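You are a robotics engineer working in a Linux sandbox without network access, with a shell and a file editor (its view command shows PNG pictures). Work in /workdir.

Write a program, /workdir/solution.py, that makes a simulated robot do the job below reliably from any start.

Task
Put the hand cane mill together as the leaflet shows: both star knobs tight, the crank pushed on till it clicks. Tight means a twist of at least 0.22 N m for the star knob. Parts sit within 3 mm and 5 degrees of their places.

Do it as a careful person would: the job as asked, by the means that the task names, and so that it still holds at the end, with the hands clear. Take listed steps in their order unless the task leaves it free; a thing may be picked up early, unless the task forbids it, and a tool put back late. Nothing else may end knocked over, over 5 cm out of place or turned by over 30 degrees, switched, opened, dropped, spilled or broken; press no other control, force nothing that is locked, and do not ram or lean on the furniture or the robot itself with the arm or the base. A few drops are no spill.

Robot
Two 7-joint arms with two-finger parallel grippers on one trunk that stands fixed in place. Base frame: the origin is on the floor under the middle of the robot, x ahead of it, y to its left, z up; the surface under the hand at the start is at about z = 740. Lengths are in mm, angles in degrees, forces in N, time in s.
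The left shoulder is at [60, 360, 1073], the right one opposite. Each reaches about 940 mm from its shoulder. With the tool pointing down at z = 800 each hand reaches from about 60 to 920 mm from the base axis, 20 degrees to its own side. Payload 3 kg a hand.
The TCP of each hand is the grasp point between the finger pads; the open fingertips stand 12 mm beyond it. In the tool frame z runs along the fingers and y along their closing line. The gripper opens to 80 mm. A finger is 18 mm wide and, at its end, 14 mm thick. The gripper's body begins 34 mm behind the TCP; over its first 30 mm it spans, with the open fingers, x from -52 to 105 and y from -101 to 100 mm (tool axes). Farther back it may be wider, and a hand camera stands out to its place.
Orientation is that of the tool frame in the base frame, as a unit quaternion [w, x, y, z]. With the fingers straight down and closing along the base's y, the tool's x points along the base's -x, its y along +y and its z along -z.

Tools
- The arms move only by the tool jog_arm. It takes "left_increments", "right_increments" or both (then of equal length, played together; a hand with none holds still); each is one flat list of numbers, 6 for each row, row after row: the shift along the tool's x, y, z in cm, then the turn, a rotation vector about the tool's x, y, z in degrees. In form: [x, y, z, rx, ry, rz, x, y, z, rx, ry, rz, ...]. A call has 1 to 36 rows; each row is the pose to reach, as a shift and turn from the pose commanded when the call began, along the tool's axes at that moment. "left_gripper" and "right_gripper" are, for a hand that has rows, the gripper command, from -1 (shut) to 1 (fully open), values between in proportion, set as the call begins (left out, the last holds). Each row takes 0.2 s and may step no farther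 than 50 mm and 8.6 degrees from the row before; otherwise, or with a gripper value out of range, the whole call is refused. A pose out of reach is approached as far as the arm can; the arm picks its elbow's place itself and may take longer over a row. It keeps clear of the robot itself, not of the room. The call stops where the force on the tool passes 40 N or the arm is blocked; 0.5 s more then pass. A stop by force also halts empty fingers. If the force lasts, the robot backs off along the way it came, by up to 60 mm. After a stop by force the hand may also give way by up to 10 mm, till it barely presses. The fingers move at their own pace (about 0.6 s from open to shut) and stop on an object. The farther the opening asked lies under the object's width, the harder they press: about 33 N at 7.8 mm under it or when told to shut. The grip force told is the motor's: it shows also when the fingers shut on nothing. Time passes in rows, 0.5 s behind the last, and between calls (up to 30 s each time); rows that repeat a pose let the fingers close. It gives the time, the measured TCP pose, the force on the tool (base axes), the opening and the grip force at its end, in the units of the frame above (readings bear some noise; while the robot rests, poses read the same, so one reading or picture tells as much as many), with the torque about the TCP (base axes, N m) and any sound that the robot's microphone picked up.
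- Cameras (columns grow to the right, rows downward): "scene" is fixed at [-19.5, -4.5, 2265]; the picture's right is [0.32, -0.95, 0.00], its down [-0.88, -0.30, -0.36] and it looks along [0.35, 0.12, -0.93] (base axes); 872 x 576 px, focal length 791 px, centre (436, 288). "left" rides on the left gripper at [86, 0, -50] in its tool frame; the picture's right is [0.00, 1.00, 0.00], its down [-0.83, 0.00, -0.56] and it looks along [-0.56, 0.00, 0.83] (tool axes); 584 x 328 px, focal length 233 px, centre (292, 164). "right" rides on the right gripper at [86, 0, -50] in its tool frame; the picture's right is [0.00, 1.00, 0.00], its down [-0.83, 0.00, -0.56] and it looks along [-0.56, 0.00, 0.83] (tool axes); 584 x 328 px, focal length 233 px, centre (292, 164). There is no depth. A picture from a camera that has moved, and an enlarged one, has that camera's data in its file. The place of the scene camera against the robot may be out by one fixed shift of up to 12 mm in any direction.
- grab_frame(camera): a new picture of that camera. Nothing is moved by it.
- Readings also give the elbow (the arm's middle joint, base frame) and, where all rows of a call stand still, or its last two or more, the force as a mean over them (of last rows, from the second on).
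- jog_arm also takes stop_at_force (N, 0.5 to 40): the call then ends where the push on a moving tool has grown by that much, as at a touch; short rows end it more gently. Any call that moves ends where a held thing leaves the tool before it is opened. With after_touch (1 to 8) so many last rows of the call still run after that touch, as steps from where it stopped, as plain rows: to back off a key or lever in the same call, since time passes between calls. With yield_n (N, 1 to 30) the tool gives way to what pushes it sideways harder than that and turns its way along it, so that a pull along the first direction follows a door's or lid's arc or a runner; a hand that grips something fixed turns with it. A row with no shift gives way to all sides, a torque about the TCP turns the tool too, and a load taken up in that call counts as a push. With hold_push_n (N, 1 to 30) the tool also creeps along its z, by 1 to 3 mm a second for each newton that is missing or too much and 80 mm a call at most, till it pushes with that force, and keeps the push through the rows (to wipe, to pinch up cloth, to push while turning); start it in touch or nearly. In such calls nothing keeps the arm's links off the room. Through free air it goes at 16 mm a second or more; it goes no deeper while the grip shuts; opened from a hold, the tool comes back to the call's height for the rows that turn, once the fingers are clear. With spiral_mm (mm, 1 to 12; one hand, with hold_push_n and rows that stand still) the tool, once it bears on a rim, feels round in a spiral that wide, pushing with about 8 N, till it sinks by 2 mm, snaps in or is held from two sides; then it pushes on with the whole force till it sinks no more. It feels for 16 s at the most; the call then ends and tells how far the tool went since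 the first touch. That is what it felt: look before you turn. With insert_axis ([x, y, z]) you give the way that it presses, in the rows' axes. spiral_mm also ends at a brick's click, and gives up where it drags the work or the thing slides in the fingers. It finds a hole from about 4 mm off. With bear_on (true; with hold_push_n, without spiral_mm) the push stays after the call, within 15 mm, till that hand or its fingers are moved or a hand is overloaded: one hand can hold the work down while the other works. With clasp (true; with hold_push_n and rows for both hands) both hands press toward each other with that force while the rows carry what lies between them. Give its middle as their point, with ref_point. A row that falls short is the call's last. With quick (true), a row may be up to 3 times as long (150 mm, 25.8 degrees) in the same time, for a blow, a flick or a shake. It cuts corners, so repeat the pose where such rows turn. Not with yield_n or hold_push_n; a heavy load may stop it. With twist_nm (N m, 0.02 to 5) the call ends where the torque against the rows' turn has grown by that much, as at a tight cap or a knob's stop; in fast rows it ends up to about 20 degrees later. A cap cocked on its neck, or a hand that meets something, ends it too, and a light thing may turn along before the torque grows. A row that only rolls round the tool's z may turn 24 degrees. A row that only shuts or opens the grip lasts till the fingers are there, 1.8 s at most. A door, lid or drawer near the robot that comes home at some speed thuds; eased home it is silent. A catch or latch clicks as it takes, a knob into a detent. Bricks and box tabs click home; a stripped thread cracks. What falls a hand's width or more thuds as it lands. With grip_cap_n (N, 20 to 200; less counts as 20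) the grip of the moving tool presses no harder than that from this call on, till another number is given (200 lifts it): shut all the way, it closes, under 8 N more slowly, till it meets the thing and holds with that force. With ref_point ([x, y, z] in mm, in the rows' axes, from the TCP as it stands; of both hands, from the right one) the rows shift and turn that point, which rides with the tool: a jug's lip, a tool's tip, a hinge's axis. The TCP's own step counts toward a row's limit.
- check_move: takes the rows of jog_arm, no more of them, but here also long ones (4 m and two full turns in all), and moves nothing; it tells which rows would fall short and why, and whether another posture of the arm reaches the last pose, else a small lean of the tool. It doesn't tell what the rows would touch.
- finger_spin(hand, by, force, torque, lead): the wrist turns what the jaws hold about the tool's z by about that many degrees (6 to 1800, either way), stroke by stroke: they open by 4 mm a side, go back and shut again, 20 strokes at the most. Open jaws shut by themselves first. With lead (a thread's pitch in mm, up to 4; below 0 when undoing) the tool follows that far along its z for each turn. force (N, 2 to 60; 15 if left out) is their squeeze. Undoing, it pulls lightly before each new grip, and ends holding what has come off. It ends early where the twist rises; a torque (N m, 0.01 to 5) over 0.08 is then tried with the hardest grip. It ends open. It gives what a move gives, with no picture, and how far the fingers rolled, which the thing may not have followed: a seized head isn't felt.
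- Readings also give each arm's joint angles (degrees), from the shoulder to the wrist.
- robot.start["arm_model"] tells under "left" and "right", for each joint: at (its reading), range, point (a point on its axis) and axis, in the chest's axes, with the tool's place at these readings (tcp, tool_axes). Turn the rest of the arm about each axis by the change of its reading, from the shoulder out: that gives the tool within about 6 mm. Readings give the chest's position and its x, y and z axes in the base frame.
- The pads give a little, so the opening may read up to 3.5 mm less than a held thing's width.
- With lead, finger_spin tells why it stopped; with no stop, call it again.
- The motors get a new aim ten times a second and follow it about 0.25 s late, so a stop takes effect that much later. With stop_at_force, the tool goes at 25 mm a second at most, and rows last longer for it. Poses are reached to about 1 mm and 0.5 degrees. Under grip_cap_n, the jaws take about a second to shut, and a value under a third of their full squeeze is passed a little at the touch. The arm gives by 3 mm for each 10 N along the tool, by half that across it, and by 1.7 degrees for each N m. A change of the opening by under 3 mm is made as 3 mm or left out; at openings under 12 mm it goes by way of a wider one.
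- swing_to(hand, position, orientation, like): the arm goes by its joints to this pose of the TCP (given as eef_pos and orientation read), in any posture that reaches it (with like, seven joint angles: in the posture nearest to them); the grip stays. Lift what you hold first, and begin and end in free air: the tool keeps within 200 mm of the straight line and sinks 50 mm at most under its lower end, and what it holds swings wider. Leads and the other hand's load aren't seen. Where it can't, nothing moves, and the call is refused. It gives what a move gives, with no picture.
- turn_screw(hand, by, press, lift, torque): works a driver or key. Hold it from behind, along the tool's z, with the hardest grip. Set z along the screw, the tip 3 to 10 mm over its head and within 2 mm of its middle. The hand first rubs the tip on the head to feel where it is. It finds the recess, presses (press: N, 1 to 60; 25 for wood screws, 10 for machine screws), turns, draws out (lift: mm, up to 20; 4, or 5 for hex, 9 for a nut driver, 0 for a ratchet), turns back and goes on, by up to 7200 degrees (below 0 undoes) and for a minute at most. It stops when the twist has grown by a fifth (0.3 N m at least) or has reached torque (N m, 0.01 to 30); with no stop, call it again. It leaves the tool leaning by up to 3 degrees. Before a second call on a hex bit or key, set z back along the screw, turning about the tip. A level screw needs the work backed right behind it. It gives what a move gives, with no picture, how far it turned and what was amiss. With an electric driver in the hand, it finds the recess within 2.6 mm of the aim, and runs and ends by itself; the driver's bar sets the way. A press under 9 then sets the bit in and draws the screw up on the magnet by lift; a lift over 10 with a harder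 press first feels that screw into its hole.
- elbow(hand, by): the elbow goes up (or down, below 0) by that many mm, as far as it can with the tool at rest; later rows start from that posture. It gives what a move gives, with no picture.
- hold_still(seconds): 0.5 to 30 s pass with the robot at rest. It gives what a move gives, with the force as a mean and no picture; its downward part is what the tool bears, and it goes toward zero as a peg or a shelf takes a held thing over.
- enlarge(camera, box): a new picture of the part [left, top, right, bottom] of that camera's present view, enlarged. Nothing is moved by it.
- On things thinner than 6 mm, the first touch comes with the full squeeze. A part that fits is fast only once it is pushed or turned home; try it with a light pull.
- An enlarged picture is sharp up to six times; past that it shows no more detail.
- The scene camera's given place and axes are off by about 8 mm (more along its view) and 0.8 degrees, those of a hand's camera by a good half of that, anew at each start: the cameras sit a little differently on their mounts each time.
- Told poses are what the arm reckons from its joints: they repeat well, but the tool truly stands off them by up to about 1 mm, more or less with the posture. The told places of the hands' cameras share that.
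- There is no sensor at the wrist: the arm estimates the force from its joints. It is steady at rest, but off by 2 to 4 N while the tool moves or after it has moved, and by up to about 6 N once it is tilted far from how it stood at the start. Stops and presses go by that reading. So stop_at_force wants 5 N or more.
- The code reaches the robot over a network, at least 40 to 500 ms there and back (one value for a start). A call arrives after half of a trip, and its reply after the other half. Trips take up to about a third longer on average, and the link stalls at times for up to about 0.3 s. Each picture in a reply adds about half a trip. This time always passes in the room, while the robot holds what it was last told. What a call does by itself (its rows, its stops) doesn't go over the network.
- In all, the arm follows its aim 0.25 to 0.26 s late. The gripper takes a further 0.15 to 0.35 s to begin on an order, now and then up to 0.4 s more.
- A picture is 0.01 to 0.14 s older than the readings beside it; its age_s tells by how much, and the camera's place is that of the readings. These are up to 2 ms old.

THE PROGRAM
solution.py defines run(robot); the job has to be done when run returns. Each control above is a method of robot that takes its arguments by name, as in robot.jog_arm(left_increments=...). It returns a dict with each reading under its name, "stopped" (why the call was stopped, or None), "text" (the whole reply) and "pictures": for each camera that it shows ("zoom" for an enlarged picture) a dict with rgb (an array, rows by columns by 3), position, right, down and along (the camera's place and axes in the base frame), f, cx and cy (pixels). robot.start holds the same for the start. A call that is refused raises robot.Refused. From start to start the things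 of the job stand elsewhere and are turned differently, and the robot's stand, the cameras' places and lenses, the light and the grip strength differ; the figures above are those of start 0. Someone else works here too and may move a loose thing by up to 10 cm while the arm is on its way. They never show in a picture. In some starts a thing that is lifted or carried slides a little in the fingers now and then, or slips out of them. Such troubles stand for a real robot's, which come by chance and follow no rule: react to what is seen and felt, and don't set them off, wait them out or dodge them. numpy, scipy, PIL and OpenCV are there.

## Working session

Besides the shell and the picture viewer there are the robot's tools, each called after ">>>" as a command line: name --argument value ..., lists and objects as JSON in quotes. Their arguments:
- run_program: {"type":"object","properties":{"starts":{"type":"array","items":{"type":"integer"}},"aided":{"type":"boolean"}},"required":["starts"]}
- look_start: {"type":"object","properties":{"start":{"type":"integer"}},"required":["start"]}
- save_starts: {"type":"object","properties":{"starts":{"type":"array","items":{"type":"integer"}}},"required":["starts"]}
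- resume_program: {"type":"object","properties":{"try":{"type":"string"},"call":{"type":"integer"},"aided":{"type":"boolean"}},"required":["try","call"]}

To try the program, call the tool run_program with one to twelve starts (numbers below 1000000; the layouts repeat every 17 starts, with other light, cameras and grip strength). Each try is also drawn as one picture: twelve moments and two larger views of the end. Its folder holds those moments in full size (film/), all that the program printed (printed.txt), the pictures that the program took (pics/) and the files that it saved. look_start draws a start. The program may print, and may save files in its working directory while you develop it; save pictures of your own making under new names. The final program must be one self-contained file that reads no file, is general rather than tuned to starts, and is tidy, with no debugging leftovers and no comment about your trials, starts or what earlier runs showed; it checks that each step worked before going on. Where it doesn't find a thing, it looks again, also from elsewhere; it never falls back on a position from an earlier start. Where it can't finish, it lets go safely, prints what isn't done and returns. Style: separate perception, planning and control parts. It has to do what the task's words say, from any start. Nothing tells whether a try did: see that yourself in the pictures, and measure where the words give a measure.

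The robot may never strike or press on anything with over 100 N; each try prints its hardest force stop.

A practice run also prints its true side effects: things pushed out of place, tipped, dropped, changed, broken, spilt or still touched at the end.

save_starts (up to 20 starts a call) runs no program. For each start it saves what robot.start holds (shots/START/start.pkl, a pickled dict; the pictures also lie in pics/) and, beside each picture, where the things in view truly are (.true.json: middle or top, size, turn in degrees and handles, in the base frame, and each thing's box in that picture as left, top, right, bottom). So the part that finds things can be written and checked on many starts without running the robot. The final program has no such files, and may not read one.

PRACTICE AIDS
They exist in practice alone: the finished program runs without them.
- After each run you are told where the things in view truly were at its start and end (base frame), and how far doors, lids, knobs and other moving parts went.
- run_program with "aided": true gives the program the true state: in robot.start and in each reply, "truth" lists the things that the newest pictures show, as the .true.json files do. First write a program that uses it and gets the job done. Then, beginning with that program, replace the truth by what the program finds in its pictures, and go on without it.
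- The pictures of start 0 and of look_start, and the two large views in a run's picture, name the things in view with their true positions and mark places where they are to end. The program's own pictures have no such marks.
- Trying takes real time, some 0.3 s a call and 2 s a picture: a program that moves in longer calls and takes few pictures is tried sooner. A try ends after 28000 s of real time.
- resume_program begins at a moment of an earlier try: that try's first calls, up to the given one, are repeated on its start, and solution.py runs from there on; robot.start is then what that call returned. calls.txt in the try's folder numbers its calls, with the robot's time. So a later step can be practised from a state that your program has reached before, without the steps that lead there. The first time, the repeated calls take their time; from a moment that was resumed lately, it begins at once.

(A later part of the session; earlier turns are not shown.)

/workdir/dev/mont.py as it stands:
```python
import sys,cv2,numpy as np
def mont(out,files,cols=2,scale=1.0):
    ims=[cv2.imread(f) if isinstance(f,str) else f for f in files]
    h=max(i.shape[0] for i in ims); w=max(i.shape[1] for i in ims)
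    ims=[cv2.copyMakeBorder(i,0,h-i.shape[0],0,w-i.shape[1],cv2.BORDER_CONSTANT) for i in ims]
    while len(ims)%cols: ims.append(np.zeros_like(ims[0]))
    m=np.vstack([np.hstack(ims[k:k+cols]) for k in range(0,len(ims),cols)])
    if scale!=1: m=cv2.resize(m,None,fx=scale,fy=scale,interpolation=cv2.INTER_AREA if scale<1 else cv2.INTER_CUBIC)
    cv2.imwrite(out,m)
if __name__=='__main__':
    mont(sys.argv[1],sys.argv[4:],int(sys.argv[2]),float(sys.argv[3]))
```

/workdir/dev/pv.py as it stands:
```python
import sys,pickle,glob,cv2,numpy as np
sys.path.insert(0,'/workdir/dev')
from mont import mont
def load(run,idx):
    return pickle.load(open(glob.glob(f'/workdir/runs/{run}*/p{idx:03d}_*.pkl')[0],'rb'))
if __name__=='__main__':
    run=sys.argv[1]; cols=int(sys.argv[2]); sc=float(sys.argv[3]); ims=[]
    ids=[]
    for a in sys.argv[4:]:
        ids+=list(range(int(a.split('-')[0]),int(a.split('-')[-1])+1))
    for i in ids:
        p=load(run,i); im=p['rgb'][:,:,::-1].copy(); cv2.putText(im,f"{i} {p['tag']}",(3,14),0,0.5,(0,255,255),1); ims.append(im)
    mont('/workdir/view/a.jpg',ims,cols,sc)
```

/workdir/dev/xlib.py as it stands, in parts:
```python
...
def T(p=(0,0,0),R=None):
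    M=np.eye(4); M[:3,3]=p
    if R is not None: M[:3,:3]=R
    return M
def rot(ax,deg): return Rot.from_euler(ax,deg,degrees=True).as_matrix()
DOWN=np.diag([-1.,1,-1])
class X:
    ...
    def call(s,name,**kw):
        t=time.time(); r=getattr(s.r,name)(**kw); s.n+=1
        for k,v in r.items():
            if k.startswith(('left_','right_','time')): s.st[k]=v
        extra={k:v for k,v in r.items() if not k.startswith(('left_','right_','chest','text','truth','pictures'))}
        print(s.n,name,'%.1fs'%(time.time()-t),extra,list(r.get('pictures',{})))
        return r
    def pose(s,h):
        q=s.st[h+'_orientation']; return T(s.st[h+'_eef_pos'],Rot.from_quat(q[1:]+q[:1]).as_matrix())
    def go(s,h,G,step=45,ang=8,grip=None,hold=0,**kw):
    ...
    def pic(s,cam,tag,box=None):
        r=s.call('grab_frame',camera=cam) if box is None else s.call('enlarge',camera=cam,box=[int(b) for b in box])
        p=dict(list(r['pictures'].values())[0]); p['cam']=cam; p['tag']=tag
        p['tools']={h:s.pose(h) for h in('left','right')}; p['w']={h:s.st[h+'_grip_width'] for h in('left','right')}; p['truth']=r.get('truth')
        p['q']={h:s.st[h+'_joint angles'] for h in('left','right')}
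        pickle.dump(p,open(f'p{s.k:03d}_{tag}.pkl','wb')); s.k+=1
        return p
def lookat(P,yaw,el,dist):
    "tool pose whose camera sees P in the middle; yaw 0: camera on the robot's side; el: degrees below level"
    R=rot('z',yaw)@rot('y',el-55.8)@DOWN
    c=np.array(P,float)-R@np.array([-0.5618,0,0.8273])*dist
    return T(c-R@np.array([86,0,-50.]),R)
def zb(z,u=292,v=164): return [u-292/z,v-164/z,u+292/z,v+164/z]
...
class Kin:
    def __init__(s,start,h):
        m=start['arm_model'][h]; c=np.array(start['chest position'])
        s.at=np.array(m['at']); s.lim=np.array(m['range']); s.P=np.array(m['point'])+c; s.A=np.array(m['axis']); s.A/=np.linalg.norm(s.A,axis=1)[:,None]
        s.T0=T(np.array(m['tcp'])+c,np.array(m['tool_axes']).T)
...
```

View /workdir/view/b.jpg

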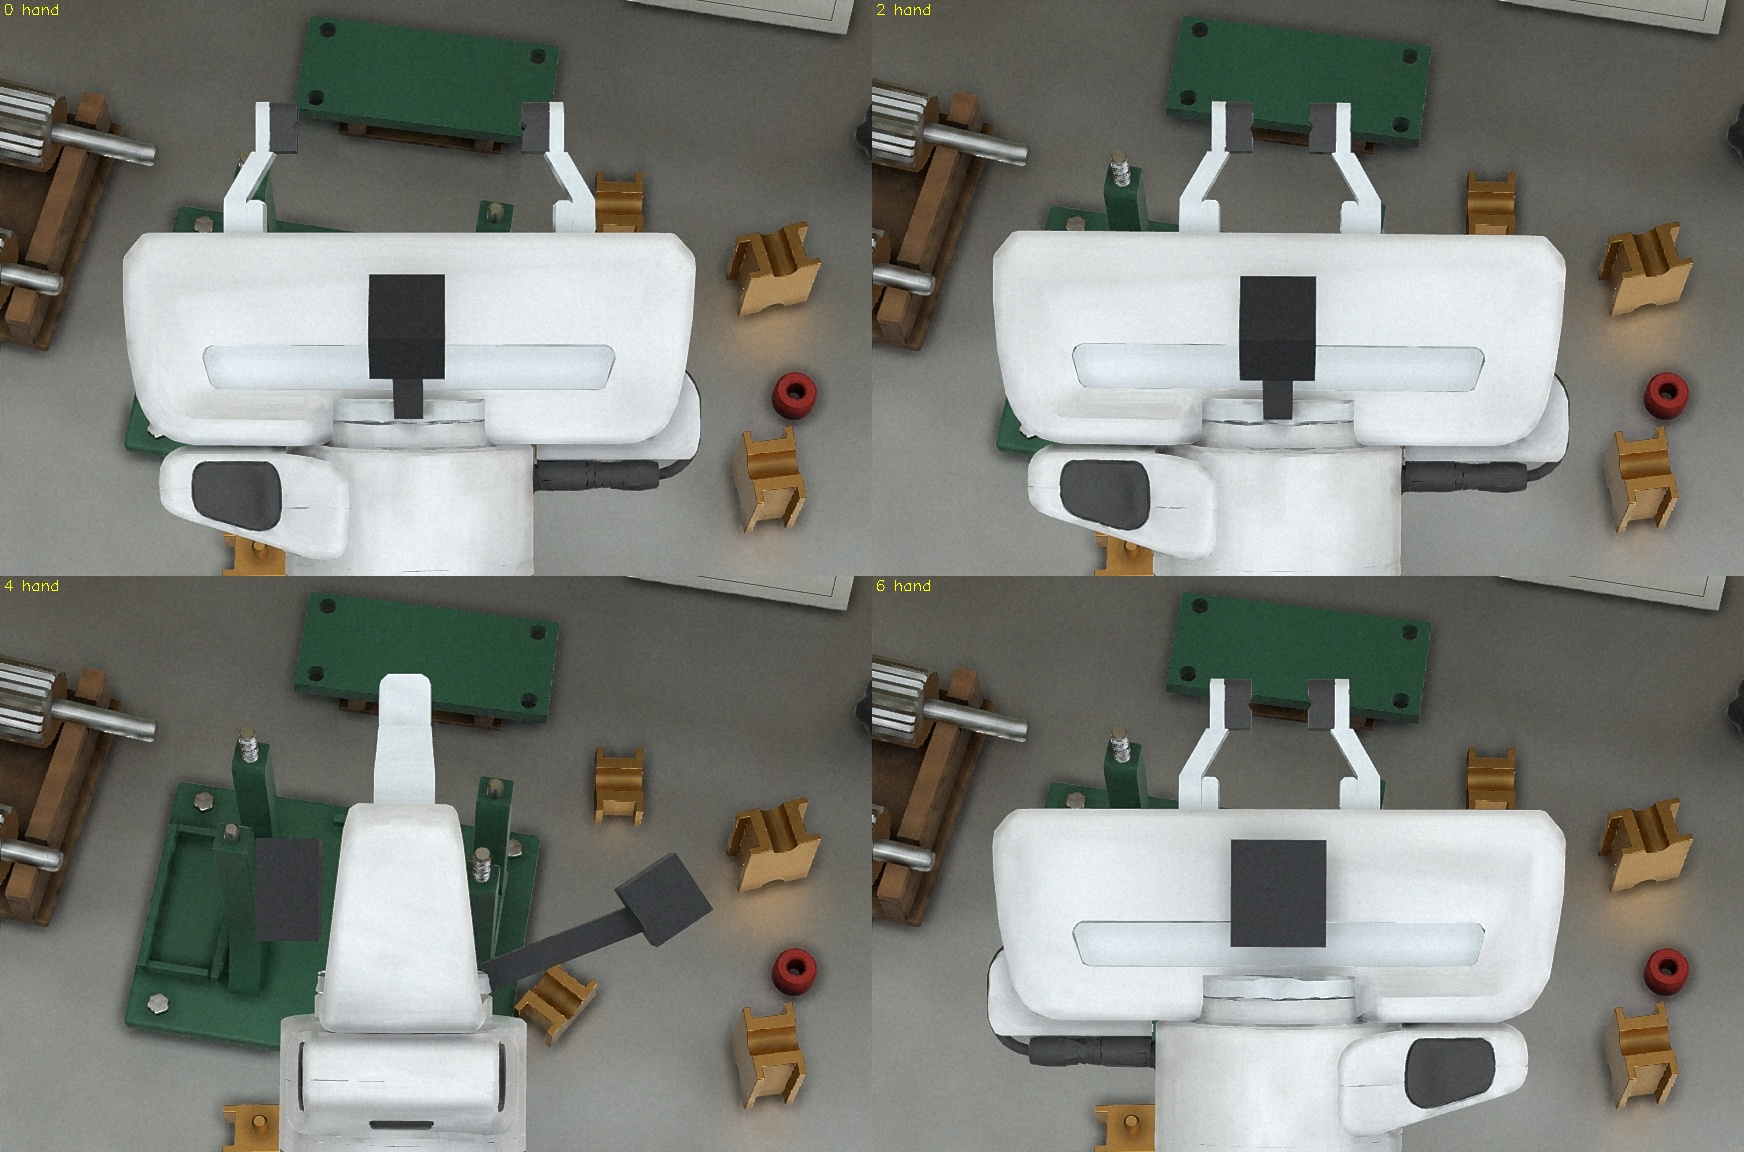

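View /workdir/view/a.jpg

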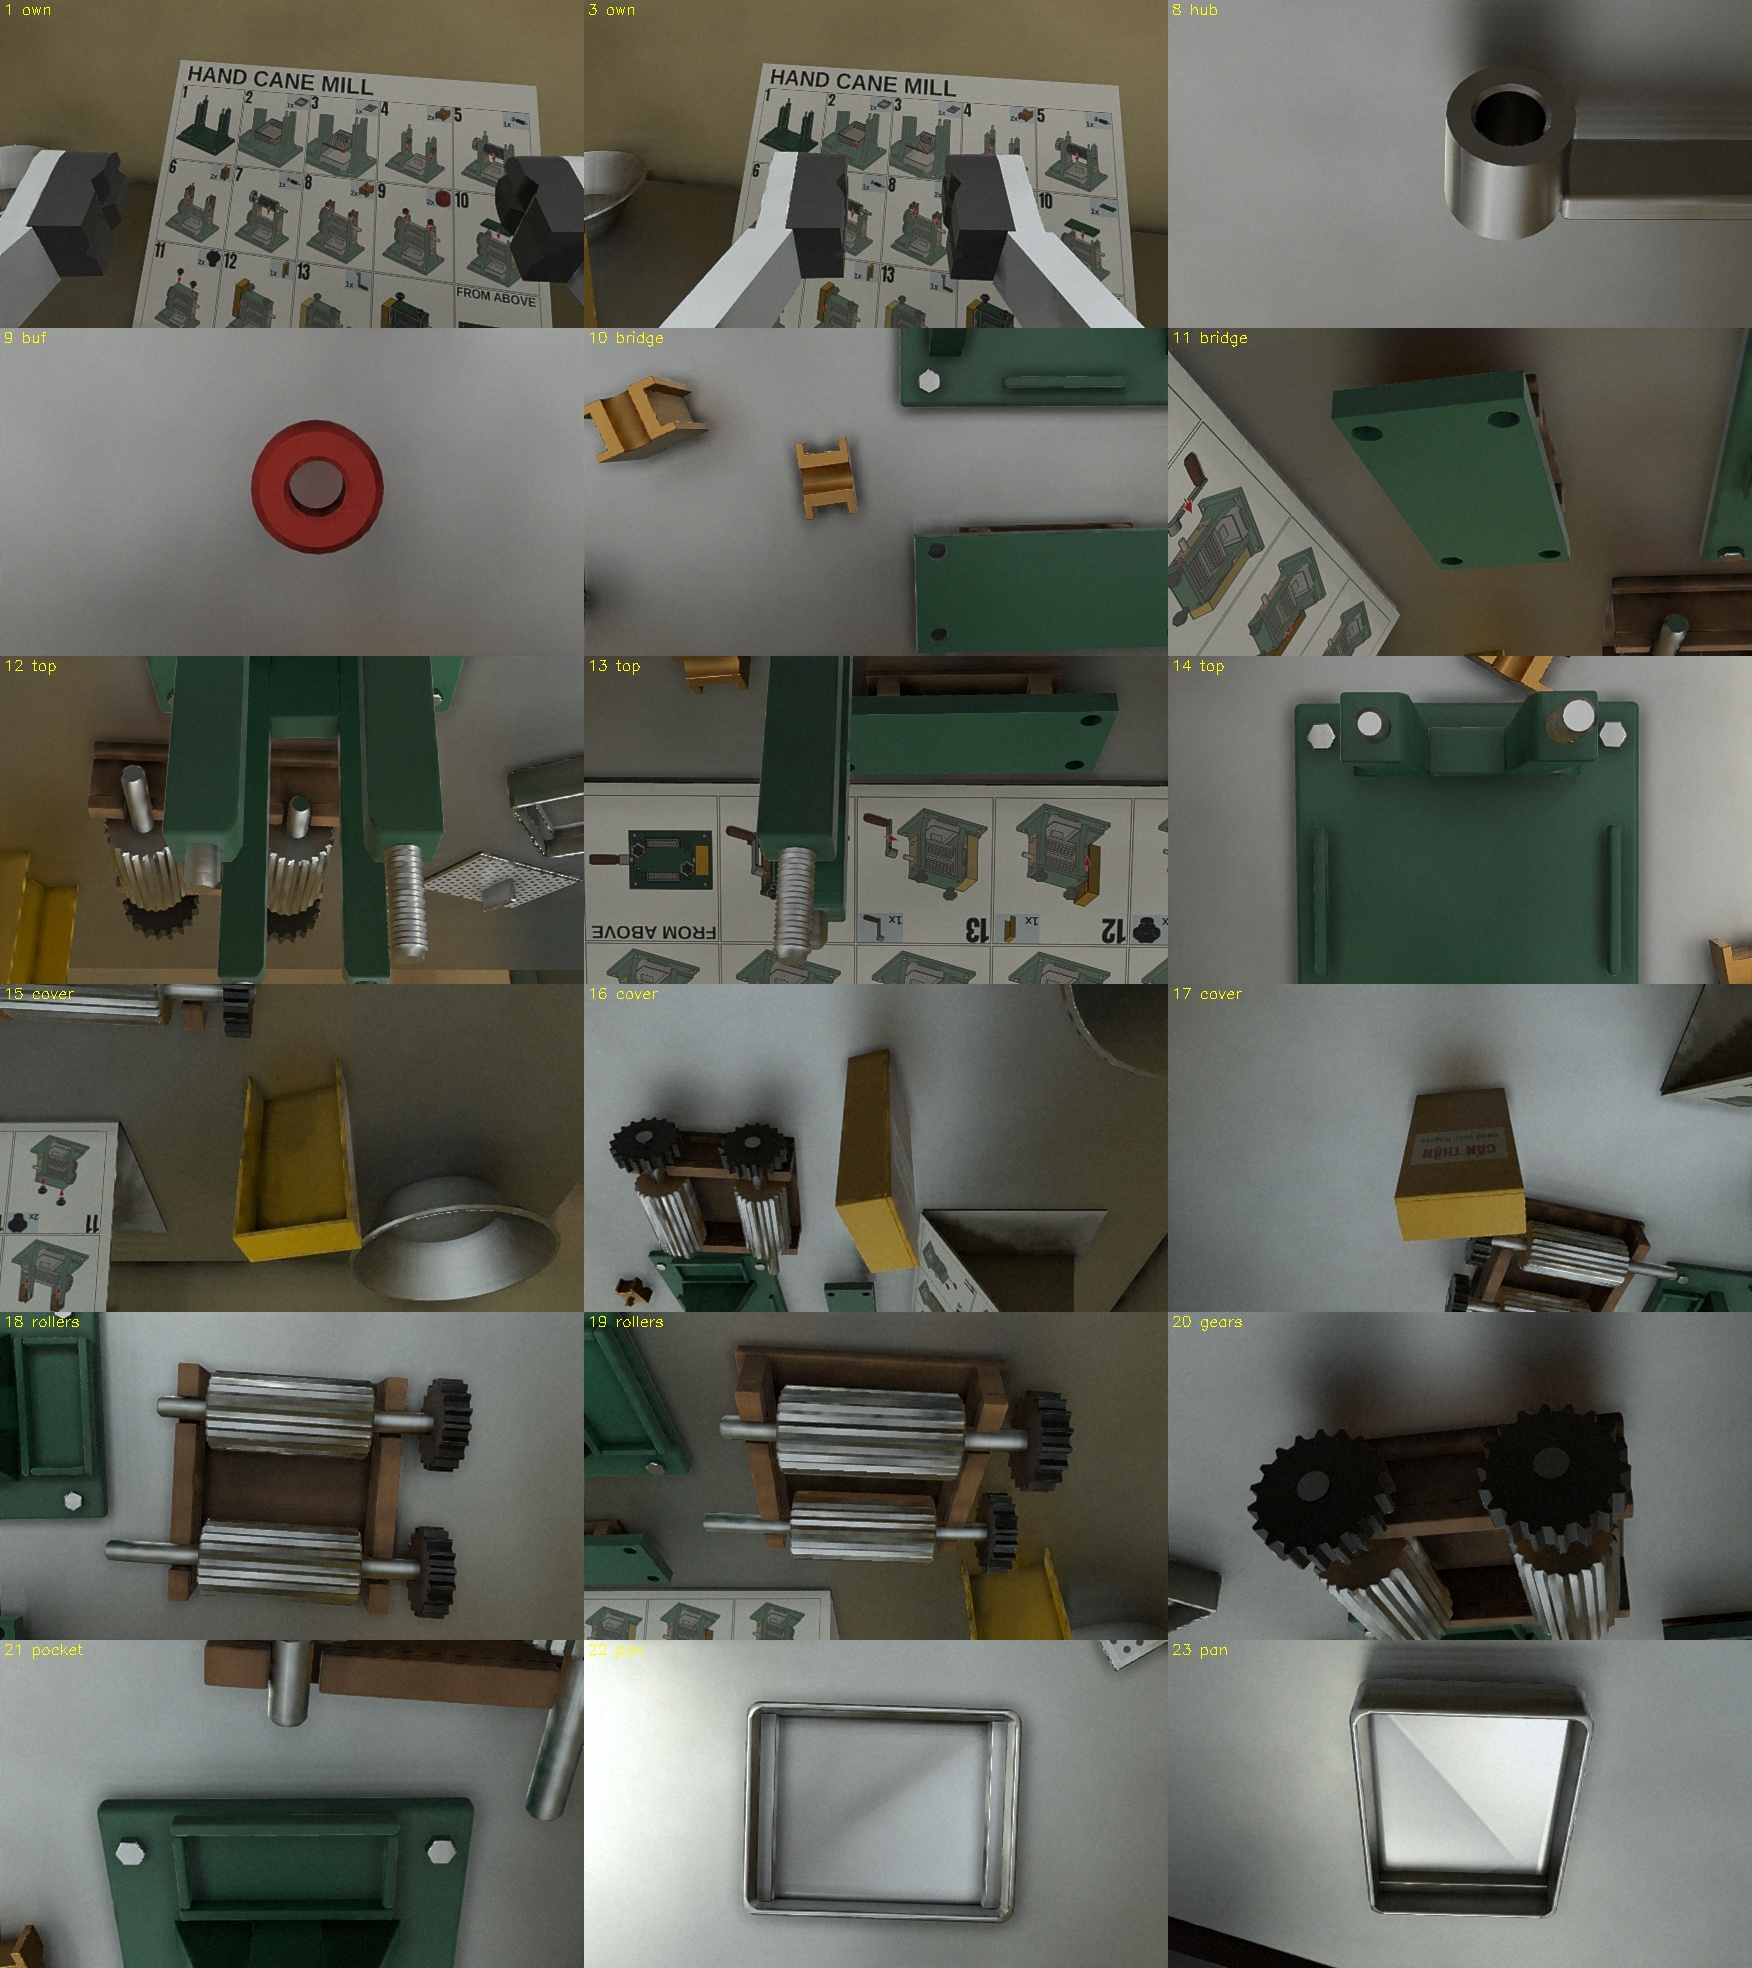

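```bash
cd /workdir
cat > dev/ba0.py <<'E'
import sys; sys.path.insert(0,'dev')
from pv import *; from xlib import *
from scipy.optimize import least_squares
O={2:dict(bFR=(193,64),bFL=(402,63),sFR=(149,250),dBR=(171,278),dFL=(377,228),sBL=(371,303),cFR=(177,47),cFL=(424,46)),
4:dict(bBR=(221,27),bFR=(376,25),bBL=(240,198),bFL=(359,197),sFR=(349,157),dBR=(249,134),cFR=(392,4),cFL=(370,207),cBR=(205,6)),
7:dict(bBR=(231,61),bFR=(362,59),bBL=(235,245),bFL=(362,244),sFR=(343,18),dBR=(254,27),sBL=(256,261),dFL=(339,253),cFR=(375,45),cFL=(373,259),cBR=(218,47)),
8:dict(bFR=(203,95),bFL=(391,94),bBR=(207,224),sFR=(141,144),dBR=(155,224),dFL=(379,142),sBL=(384,226),cFR=(190,84),cFL=(407,82),cBR=(194,235)),
6:dict(bBL=(191,87),bBR=(390,49),sFR=(457,263),dBR=(445,175),sBL=(215,229),dFL=(239,275))}
P={i:load('003',i) for i in O}
N=sorted({n for o in O.values() for n in o})
for i,p in P.items():
    C=T(p['position'],np.c_[p['right'],p['down'],p['along']]); M=np.linalg.inv(p['tools']['right'])@C; print(M[:3,3].round(2),Rot.from_matrix(M[:3,:3]).as_rotvec(degrees=True).round(2),p['f'],p['cx'],p['cy'])
def res(v):
    r=[v[:3]/5,v[3:6]/0.5]
    for i,o in O.items():
        p=P[i]; C=T(p['position'],np.c_[p['right'],p['down'],p['along']])@T(v[:3],Rot.from_rotvec(v[3:6],degrees=True).as_matrix())
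        for n,uv in o.items():
            k=6+3*N.index(n); c=(v[k:k+3]-C[:3,3])@C[:3,:3]; r.append(c[:2]/c[2]*p['f']+[p['cx'],p['cy']]-uv)
    return np.concatenate(r)
s=least_squares(res,np.r_[np.zeros(6),np.tile([525,100,800.],len(N))])
print(s.x[:6].round(2),np.abs(s.fun).max())
for k,n in enumerate(N): print(n,s.x[6+3*k:9+3*k].round(1))
E
python3 dev/ba0.py
```

```text
[ 87.5   -0.8  -50.18] [-26.86 -26.75  87.04] 395.6 292.8 164.8
[ 87.6   -0.76 -49.9 ] [-26.93 -26.82  87.18] 395.6 292.8 164.8
[ 86.91  -0.8  -50.26] [-26.9  -26.79  86.87] 395.6 292.8 164.8
[ 87.13  -1.48 -50.5 ] [-26.91 -26.77  86.88] 395.6 292.8 164.8
[ 88.06   0.31 -50.41] [-26.79 -26.9   87.15] 395.6 292.8 164.8
[-2.46  0.44  0.02 -0.35 -0.44 -0.48] 2.117796868008213
bBL [584.4 183.4 753. ]
bBR [586.6  16.  752.2]
bFL [466.5 181.3 752.5]
bFR [469.4  13.7 751.6]
cBR [598.8   2.4 745.7]
cFL [454.5 197.1 748.1]
cFR [4.579e+02 4.000e-01 7.444e+02]
dBR [549.6  22.2 901.9]
dFL [504.4 140.6 903.3]
sBL [546.8 140.4 918.4]
sFR [506.3  22.5 919.4]
```

```bash
cd /workdir && cat > dev/e3.py <<'E'
def run(robot):
    import builtins; pr=builtins.print
    x=X(robot); out=[]
    def cam(p): return T(p['position'],np.c_[p['right'],p['down'],p['along']])
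    M0=np.linalg.inv(x.pose('right'))@cam(robot.start['pictures']['right'])
    def e(A,G): return str((A[:3,3]-G[:3,3]).round(2))+str(Rot.from_matrix(A[:3,:3]@G[:3,:3].T).as_rotvec(degrees=True).round(2))
    def rep(tag,G,pic=False):
        s=f"{tag} t={x.st['time']} {e(x.pose('right'),G)} F={x.st['right_force']}"
        if pic: s+=' cam '+e(cam(x.call('grab_frame',camera='right')['pictures']['right'])@np.linalg.inv(M0),G)
        out.append(s)
    def jog(d,n=1,**kw): return x.call('jog_arm',right_increments=list(d)*n,**kw)
    for G in [T([500,-100,950],DOWN),T([520,20,960],rot('z',90)@DOWN)]:
        x.go('right',G); rep('go',G,True)
        for i in range(2): x.call('hold_still',seconds=1); rep('hold',G,True)
        jog([0]*6); rep('zero',G); jog([0]*6,3); rep('zero3',G,True)
        for i in range(3): x.go('right',G); rep('corr',G,True)
        for i in range(5): jog([0.02,0,0,0,0,0.1]); rep('+0.2x',G)
        jog([0,0,2,0,0,0],stop_at_force=8); rep('down20',G,True)
        jog([0,0,-2,0,0,0]); rep('up20',G,True)
    r=jog([0]*6,right_gripper=-1); out.append(r['text'][:0]+str((r['time'],r['right_grip_width'],r['right_grasp_force'])))
    r=jog([0]*6,right_gripper=0); out.append(str((r['time'],r['right_grip_width'],r['right_grasp_force'])))
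    for i in range(2): out.append(str(x.pic('left','l')['rgb'].mean())); out.append(str(x.pic('left','l',zb(3,292,100))['rgb'].mean()))
    x.go('left',lookat([525,215,810],0,56,300));out.append(str(x.pic('left','l')['rgb'].mean()));out.append(str(x.pic('left','l',zb(2))['rgb'].mean()))
    open('out.txt','w').write(str(M0.round(3))+'\n'+'\n'.join(out))
    print('\n'*1500)
E
cat dev/xlib.py dev/e3.py > solution.py
```

```text
(no output)
```

>>> run_program --starts '[0]' --aided true

```text
start 0: the program ran to its end; ended at 44 s after 57 calls; force stops 0; side effects: none; picture: runs/005_start0/film.png
truly, at the start (base frame, mm): juice pan middle [355.0, 92.0, 752.0], turned -100.0 degrees; pulp sieve middle [699.0, 691.0, 750.0], turned 119.0 degrees; low bearing block middle [416.0, 286.0, 749.0], turned -148.0 degrees; tall bearing block middle [520.0, 62.0, 764.0], turned -121.0 degrees; pinned bearing block middle [437.0, -145.0, 755.0], turned -140.0 degrees; rubber buffer middle [770.0, -267.0, 748.0], turned 6.0 degrees; low bearing block middle [690.0, -298.0, 749.0], turned 11.0 degrees; tall bearing block middle [511.0, -70.0, 764.0], turned -82.0 degrees; pinned bearing block middle [672.0, 2.0, 755.0], turned -128.0 degrees; rubber buffer middle [711.0, -63.0, 748.0], turned -178.0 degrees; short roller middle [658.0, 440.0, 776.0], turned 11.0 degrees; long roller middle [743.0, 443.0, 776.0], turned 11.0 degrees; bridge plate middle [709.0, 127.0, 759.0], turned -102.0 degrees; gear cover middle [389.0, 418.0, 811.0], turned 13.0 degrees; star knob middle [542.0, -226.0, 754.0], turned 87.0 degrees; star knob middle [594.0, 35.0, 754.0], turned -92.0 degrees
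truly, at the end (base frame, mm): juice pan middle [355.0, 92.0, 752.0], turned -100.0 degrees; pulp sieve middle [699.0, 691.0, 750.0], turned 119.0 degrees; low bearing block middle [416.0, 286.0, 749.0], turned -148.0 degrees; tall bearing block middle [520.0, 62.0, 764.0], turned -121.0 degrees; pinned bearing block middle [437.0, -145.0, 755.0], turned -140.0 degrees; rubber buffer middle [770.0, -267.0, 748.0], turned 6.0 degrees; low bearing block middle [690.0, -298.0, 749.0], turned 11.0 degrees; tall bearing block middle [511.0, -70.0, 764.0], turned -82.0 degrees; pinned bearing block middle [672.0, 2.0, 755.0], turned -128.0 degrees; rubber buffer middle [711.0, -63.0, 748.0], turned -178.0 degrees; short roller middle [658.0, 440.0, 776.0], turned 11.0 degrees; long roller middle [743.0, 443.0, 776.0], turned 11.0 degrees; bridge plate middle [709.0, 127.0, 759.0], turned -102.0 degrees; gear cover middle [389.0, 418.0, 811.0], turned 13.0 degrees; star knob middle [542.0, -226.0, 754.0], turned 87.0 degrees; star knob middle [594.0, 35.0, 754.0], turned -92.0 degrees
_frame 0.4s {'stopped': None, 'taken': ''} ['right']
49 jog_arm 1.1s {'stopped': None, 'time': 39.5, "right joints allow a turn about the tool's z of": [170.0, -190.0]} []
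50 jog_arm 0.9s {'stopped': None, 'time': 40.7, "right joints allow a turn about the tool's z of": [170.0, -190.0]} []
51 grab_frame 0.5s {'stopped': None, 'taken': ''} ['left']
52 enlarge 0.4s {'stopped': None, '2.99 times; it has an f, cx and cy of its own': ''} ['zoom']
53 grab_frame 0.4s {'stopped': None, 'taken': ''} ['left']
54 enlarge 0.5s {'stopped': None, '2.99 times; it has an f, cx and cy of its own': ''} ['zoom']
55 jog_arm 1.2s {'stopped': None, 'time': 43.2, "left joints allow a turn about the tool's z of": [270.0, -140.0]} []
     left err [-0.35  0.1  -0.18] [-0.11 -0.2   0.11] q [7.5, -19.7, 13.2, 149.1, 5.7, 50.3, 16.3] F [0.4, 0.0, -0.1] w 80.0
56 grab_frame 0.4s {'stopped': None, 'taken': ''} ['left']
57 enlarge 0.4s {'stopped': None, '2.00 times; it has an f, cx and cy of its own': ''} ['zoom']
```

```bash
cd /workdir && cat runs/005*/out.txt; python3 dev/pv.py 005 2 1 4 5
```

```text
[[  0.     -0.827  -0.562  87.799]
 [  1.      0.      0.     -0.676]
 [ -0.     -0.562   0.827 -50.2  ]
 [  0.      0.      0.      1.   ]]
go t=2.1 [-0.1 -0.4 -0.1][ 0.    0.   -0.11] F=[-2.0, -0.7, -0.9] cam [ 0.08 -0.74 -0.22][ 0.01  0.01 -0.15]
hold t=3.9 [-0.2 -0.3  0. ][ 0.    0.   -0.11] F=[-2.0, -0.6, -0.8] cam [ 0.09 -0.64 -0.1 ][ 0.    0.   -0.14]
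hold t=5.8 [-0.2 -0.3 -0.1][ 0.    0.   -0.11] F=[-2.0, -0.7, -0.9] cam [ 0.09 -0.64 -0.22][ 0.    0.01 -0.14]
zero t=7.5 [-0.5  0.5  0. ][ 0.    0.   -0.11] F=[-1.3, -0.3, -0.2]
zero3 t=8.7 [-0.5  0.4 -0.1][ 0.    0.   -0.11] F=[-1.2, -0.3, -0.2] cam [ 0.2   0.26 -0.11][-0.01  0.01 -0.13]
corr t=9.8 [ 1.1  0.  -0.2][ 0.    0.   -0.11] F=[-1.1, -1.1, -0.5] cam [ 1.1  -0.21  0.  ][ 0.01  0.   -0.13]
corr t=10.9 [-0.2 -0.5 -0.2][0.   0.   0.34] F=[-0.8, -0.7, -0.1] cam [ 0.2  -0.49 -0.19][-0.01 -0.01  0.35]
corr t=11.9 [-0.3  0.6  0.7][ 0.    0.   -0.11] F=[-0.5, -0.5, -0.8] cam [-0.    0.78  0.8 ][-0.02 -0.   -0.11]
+0.2x t=12.8 [-0.3  0.5  0.7][ 0.    0.   -0.11] F=[-0.4, -0.5, -0.7]
+0.2x t=13.7 [-0.3  0.5  0.7][ 0.    0.   -0.11] F=[-0.5, -0.5, -0.8]
+0.2x t=14.5 [-0.3  0.5  0.7][ 0.    0.   -0.11] F=[-0.4, -0.5, -0.6]
+0.2x t=15.3 [-1.5  0.3  0.9][ 0.    0.   -0.57] F=[-0.4, -1.0, -0.3]
+0.2x t=16.1 [-1.4  0.3  0.9][ 0.    0.   -0.57] F=[-0.4, -1.0, -0.5]
down20 t=17.6 [ -1.8   0.1 -19.2][ 0.    0.11 -0.57] F=[-0.7, -1.7, -0.2] cam [ -1.33   0.23 -19.44][-0.01  0.02 -0.61]
up20 t=18.6 [-1.6 -0.2  0. ][ 0.    0.   -0.57] F=[-0.2, -0.6, -0.2] cam [-1.38  0.24  0.45][ 0.01 -0.03 -0.62]
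go t=21.9 [0.4 0.7 1. ][-0.16 -0.16  0.32] F=[-2.0, -1.5, -0.1] cam [0.87 1.18 0.7 ][-0.13 -0.16  0.19]
hold t=23.7 [0.5 0.6 1. ][-0.16 -0.16  0.  ] F=[-1.9, -1.5, -0.2] cam [0.71 1.03 0.86][-0.09 -0.17  0.04]
hold t=25.5 [0.5 0.6 1. ][-0.16 -0.16  0.  ] F=[-2.0, -1.5, -0.3] cam [0.71 1.02 0.86][-0.09 -0.17  0.04]
zero t=26.5 [0.5 0.6 1. ][-0.16 -0.16  0.  ] F=[-2.0, -1.5, -0.2]
zero3 t=27.8 [0.5 0.6 1. ][-0.16 -0.16  0.  ] F=[-2.0, -1.5, -0.2] cam [0.71 1.02 0.86][-0.09 -0.17  0.04]
corr t=28.8 [-0.2  0.2  0.1][ 0.32 -0.    0.  ] F=[-1.9, -1.1, 0.4] cam [-0.28  0.53 -0.1 ][ 0.39 -0.02  0.01]
corr t=29.8 [-0.1  0.2 -1.3][-0.32  0.32  0.  ] F=[-0.7, -1.6, 0.1] cam [-0.2   0.37 -1.09][-0.26  0.33  0.03]
corr t=30.8 [ 0.4 -0.7  0.9][ 0.32 -0.    0.  ] F=[-0.4, -0.6, 0.6] cam [ 0.27 -0.14  1.03][ 0.41 -0.04 -0.01]
+0.2x t=31.8 [ 0.1 -0.2  0.8][ 0.32 -0.    0.  ] F=[-0.3, -0.3, 1.0]
+0.2x t=32.7 [ 0.5 -1.2  0.8][ 0.32 -0.    0.  ] F=[-0.4, -0.4, 0.9]
+0.2x t=33.5 [ 0.4 -1.2  0.8][ 0.32 -0.   -0.49] F=[-0.6, 0.0, 1.1]
+0.2x t=34.4 [ 0.4 -1.1  0.9][ 0.32 -0.   -0.49] F=[-0.5, 0.0, 1.0]
+0.2x t=35.2 [ 0.4 -1.1  0.8][ 0.32 -0.   -0.49] F=[-0.6, 0.0, 1.0]
down20 t=36.7 [  0.4  -1.4 -19.2][ 0.32 -0.   -0.49] F=[-0.7, -0.8, 0.3] cam [  0.26  -0.88 -19.44][ 0.36 -0.02 -0.46]
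up20 t=37.7 [ 0.3 -1.3  0.3][ 0.32 -0.   -0.49] F=[-0.4, -1.2, -1.3] cam [ 0.29 -1.16  0.52][ 0.4  -0.03 -0.47]
(39.5, 0.0, 26.0)
(40.7, 40.0, 0.0)
38.25065430448825
36.054991159928726
34.749424003229755
35.022799727141106
36.11566223967034
31.428809583472546
```

View /workdir/view/a.jpg

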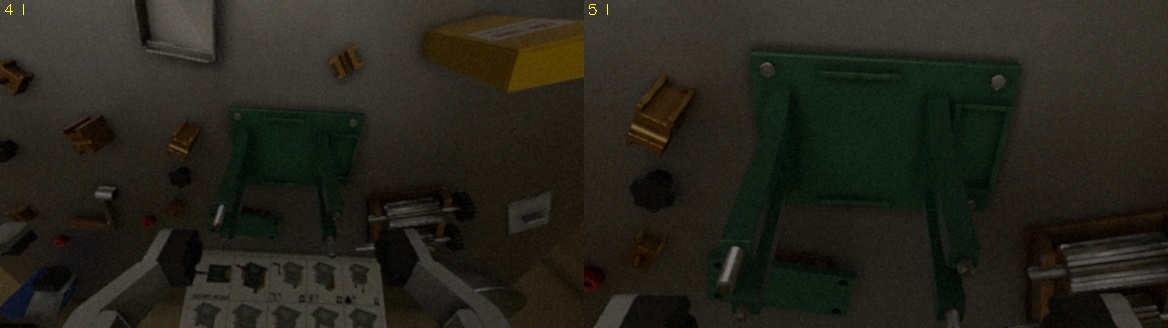

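```bash
cd /workdir && cat > dev/e3.py <<'E'
def run(robot):
    import io,contextlib
    with contextlib.redirect_stdout(io.StringIO()): run2(robot)
def run2(robot):
    x=X(robot); out=[]
    def cam(p): return T(p['position'],np.c_[p['right'],p['down'],p['along']])
    C=[T(x.pose('right')[:3,3],DOWN)]
    def e(A,G): return np.r_[A[:3,3]-G[:3,3],Rot.from_matrix(A[:3,:3]@G[:3,:3].T).as_rotvec(degrees=True)]
    def rep(tag):
        out.append(f"{tag} {e(x.pose('right'),C[0]).round(2)} {x.st['right_joint angles']}")
    def go(G,fr=None,**kw):
        D=np.linalg.inv(C[0])@G; rv=Rot.from_matrix(D[:3,:3]).as_rotvec(degrees=True)
        n=int(max(1,np.ceil(np.linalg.norm(D[:3,3])/45),np.ceil(np.linalg.norm(rv)/8)))
        if fr is None: fr=np.arange(1,n+1)/n
        x.call('jog_arm',right_increments=[float(v) for f in fr for v in np.r_[D[:3,3]/10,rv]*f],**kw); C[0]=G
    G=T([520,20,980],DOWN); go(G); rep('go')
    for i in range(10): go(C[0]@T(R=rot('z',0.15))); rep('rz')
    for i in range(12): go(T([0,0,-0.4])@C[0]); rep('z')
    rng=np.random.default_rng(0)
    for name,fr in [('one',[1]),('ease',[.5,.8,.95,1]),('over',[1.1,0.95,1.02,1]),('slow',np.arange(1,11)/10)]:
        E=[]
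        for i in range(10):
            d=rng.normal(size=3); go(T(G[:3,3]+d/np.linalg.norm(d)*12,Rot.from_rotvec(rng.normal(size=3),degrees=True).as_matrix()@DOWN),fr); E.append(e(x.pose('right'),C[0]))
        out.append(f'{name} {np.mean(E,0).round(2)} {np.std(E,0).round(2)} {np.ptp(E,axis=0).round(2)}')
    E=[]
    for i in range(8):
        d=rng.normal(size=3); go(T(G[:3,3]+d/np.linalg.norm(d)*12,Rot.from_rotvec(rng.normal(size=3),degrees=True).as_matrix()@DOWN)); go(G); rep('back')
    open('out.txt','w').write('\n'.join(out))
E
cat dev/xlib.py dev/e3.py > solution.py
```

```text
(no output)
```

>>> run_program --starts '[0]' --aided true

```text
start 0: the program ran to its end; ended at 97 s after 79 calls; force stops 0; side effects: none; picture: runs/006_start0/film.png
truly, at the start (base frame, mm): juice pan middle [355.0, 92.0, 752.0], turned -100.0 degrees; pulp sieve middle [699.0, 691.0, 750.0], turned 119.0 degrees; low bearing block middle [416.0, 286.0, 749.0], turned -148.0 degrees; tall bearing block middle [520.0, 62.0, 764.0], turned -121.0 degrees; pinned bearing block middle [437.0, -145.0, 755.0], turned -140.0 degrees; rubber buffer middle [770.0, -267.0, 748.0], turned 6.0 degrees; low bearing block middle [690.0, -298.0, 749.0], turned 11.0 degrees; tall bearing block middle [511.0, -70.0, 764.0], turned -82.0 degrees; pinned bearing block middle [672.0, 2.0, 755.0], turned -128.0 degrees; rubber buffer middle [711.0, -63.0, 748.0], turned -178.0 degrees; short roller middle [658.0, 440.0, 776.0], turned 11.0 degrees; long roller middle [743.0, 443.0, 776.0], turned 11.0 degrees; bridge plate middle [709.0, 127.0, 759.0], turned -102.0 degrees; gear cover middle [389.0, 418.0, 811.0], turned 13.0 degrees; star knob middle [542.0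, -226.0, 754.0], turned 87.0 degrees; star knob middle [594.0, 35.0, 754.0], turned -92.0 degrees
truly, at the end (base frame, mm): juice pan middle [355.0, 92.0, 752.0], turned -100.0 degrees; pulp sieve middle [699.0, 691.0, 750.0], turned 119.0 degrees; low bearing block middle [416.0, 286.0, 749.0], turned -148.0 degrees; tall bearing block middle [520.0, 62.0, 764.0], turned -121.0 degrees; pinned bearing block middle [437.0, -145.0, 755.0], turned -140.0 degrees; rubber buffer middle [770.0, -267.0, 748.0], turned 6.0 degrees; low bearing block middle [690.0, -298.0, 749.0], turned 11.0 degrees; tall bearing block middle [511.0, -70.0, 764.0], turned -82.0 degrees; pinned bearing block middle [672.0, 2.0, 755.0], turned -128.0 degrees; rubber buffer middle [711.0, -63.0, 748.0], turned -178.0 degrees; short roller middle [658.0, 440.0, 776.0], turned 11.0 degrees; long roller middle [743.0, 443.0, 776.0], turned 11.0 degrees; bridge plate middle [709.0, 127.0, 759.0], turned -102.0 degrees; gear cover middle [389.0, 418.0, 811.0], turned 13.0 degrees; star knob middle [542.0, -226.0, 754.0], turned 87.0 degrees; star knob middle [594.0, 35.0, 754.0], turned -92.0 degrees
```

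```bash
cd /workdir && cat runs/006*/out.txt
```

```text
go [-0.1   0.9   0.5  -0.23  0.11 -0.11] [20.5, 15.0, 20.2, 113.9, -6.6, 52.4, 44.2]
rz [ 0.2   0.6  -0.2   0.    0.    0.04] [20.4, 14.9, 20.2, 114.1, -6.4, 52.1, 44.0]
rz [ 0.2   0.6  -0.2   0.    0.    0.19] [20.4, 14.9, 20.2, 114.1, -6.4, 52.1, 44.0]
rz [ 0.2   0.6  -0.2   0.    0.   -0.12] [20.5, 14.9, 20.1, 114.1, -6.4, 52.1, 44.5]
rz [ 0.2   0.6  -0.2   0.    0.    0.03] [20.5, 14.9, 20.1, 114.1, -6.4, 52.1, 44.5]
rz [ 0.2   0.6  -0.2   0.    0.    0.18] [20.5, 14.9, 20.1, 114.1, -6.4, 52.1, 44.5]
rz [ 0.2   0.6  -0.2   0.    0.   -0.25] [20.5, 14.9, 20.1, 114.1, -6.4, 52.1, 45.0]
rz [ 0.2  0.6 -0.2  0.   0.  -0.1] [20.5, 14.9, 20.1, 114.1, -6.4, 52.1, 45.0]
rz [ 0.2   0.6  -0.2   0.    0.    0.05] [20.5, 14.9, 20.1, 114.1, -6.4, 52.1, 45.0]
rz [ 0.2   0.6  -0.2   0.    0.   -0.25] [20.6, 14.9, 20.0, 114.1, -6.4, 52.1, 45.5]
rz [ 0.2  0.6 -0.2  0.   0.  -0.1] [20.6, 14.8, 20.0, 114.1, -6.4, 52.1, 45.5]
z [ 0.2  0.6  0.2  0.   0.  -0.1] [20.6, 14.9, 20.0, 114.1, -6.4, 52.1, 45.5]
z [ 0.2  0.6 -0.4  0.   0.  -0.1] [20.6, 14.9, 20.0, 114.2, -6.4, 51.9, 45.5]
z [ 0.2  0.6 -0.   0.   0.  -0.1] [20.6, 14.9, 20.0, 114.2, -6.4, 51.9, 45.5]
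z [ 0.2  0.6 -0.4  0.   0.  -0.1] [20.6, 15.0, 20.0, 114.2, -6.4, 51.8, 45.6]
z [ 0.1  0.6 -0.   0.   0.  -0.1] [20.6, 15.0, 20.0, 114.2, -6.4, 51.8, 45.6]
z [ 0.1  0.6  0.4  0.   0.  -0.1] [20.6, 15.0, 20.0, 114.2, -6.4, 51.8, 45.6]
z [ 0.2  0.5 -0.3  0.   0.  -0.1] [20.6, 15.1, 20.0, 114.3, -6.5, 51.7, 45.6]
z [ 0.2  0.5  0.1  0.   0.  -0.1] [20.6, 15.1, 20.0, 114.3, -6.5, 51.7, 45.6]
z [ 0.5  0.5 -0.4  0.   0.  -0.1] [20.6, 15.2, 19.9, 114.3, -6.5, 51.6, 45.6]
z [ 0.6  0.5 -0.   0.   0.  -0.1] [20.6, 15.2, 19.9, 114.3, -6.5, 51.6, 45.6]
z [ 0.6  0.5  0.5  0.   0.  -0.1] [20.6, 15.2, 19.9, 114.3, -6.5, 51.6, 45.6]
z [ 0.   0.5 -0.4  0.   0.  -0.1] [20.6, 15.3, 19.9, 114.4, -6.6, 51.4, 45.6]
one [ 0.51  0.45  0.04  0.    0.13 -0.13] [0.29 0.45 0.3  0.16 0.15 0.13] [0.81 1.53 1.04 0.51 0.49 0.51]
ease [ 0.37  0.36  0.01  0.07  0.13 -0.06] [0.26 0.25 0.3  0.15 0.1  0.17] [0.91 0.84 0.91 0.44 0.29 0.49]
over [ 0.41  0.42  0.05  0.02  0.01 -0.08] [0.2  0.28 0.24 0.09 0.1  0.11] [0.62 0.79 0.86 0.3  0.34 0.39]
slow [ 0.32  0.34  0.23 -0.03  0.04 -0.1 ] [0.22 0.31 0.32 0.14 0.18 0.14] [0.7  0.93 0.89 0.4  0.6  0.49]
back [0.   0.4  0.   0.11 0.34 0.11] [21.3, 14.8, 19.2, 114.2, -5.7, 52.2, 43.3]
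back [ 0.9   0.1  -0.3  -0.11  0.23  0.11] [21.4, 14.9, 19.1, 114.0, -6.0, 52.3, 43.5]
back [0.2 0.3 0.  0.  0.  0. ] [21.5, 14.8, 19.1, 114.2, -6.1, 52.0, 43.7]
back [ 0.6   0.5  -0.2   0.    0.   -0.34] [21.5, 14.8, 19.0, 114.2, -6.0, 52.0, 43.9]
back [ 0.4   0.8  -0.2   0.    0.   -0.34] [21.5, 14.8, 19.0, 114.2, -6.0, 51.9, 43.9]
back [ 0.5   0.5  -0.5  -0.11  0.   -0.34] [21.6, 14.8, 19.0, 114.1, -6.2, 52.1, 44.1]
back [ 1.2   0.    0.1  -0.23  0.   -0.34] [21.6, 14.8, 18.9, 114.0, -6.2, 52.2, 44.1]
back [ 0.6   0.2   0.5  -0.11  0.   -0.23] [21.6, 14.7, 18.9, 114.1, -6.1, 52.1, 44.0]
```

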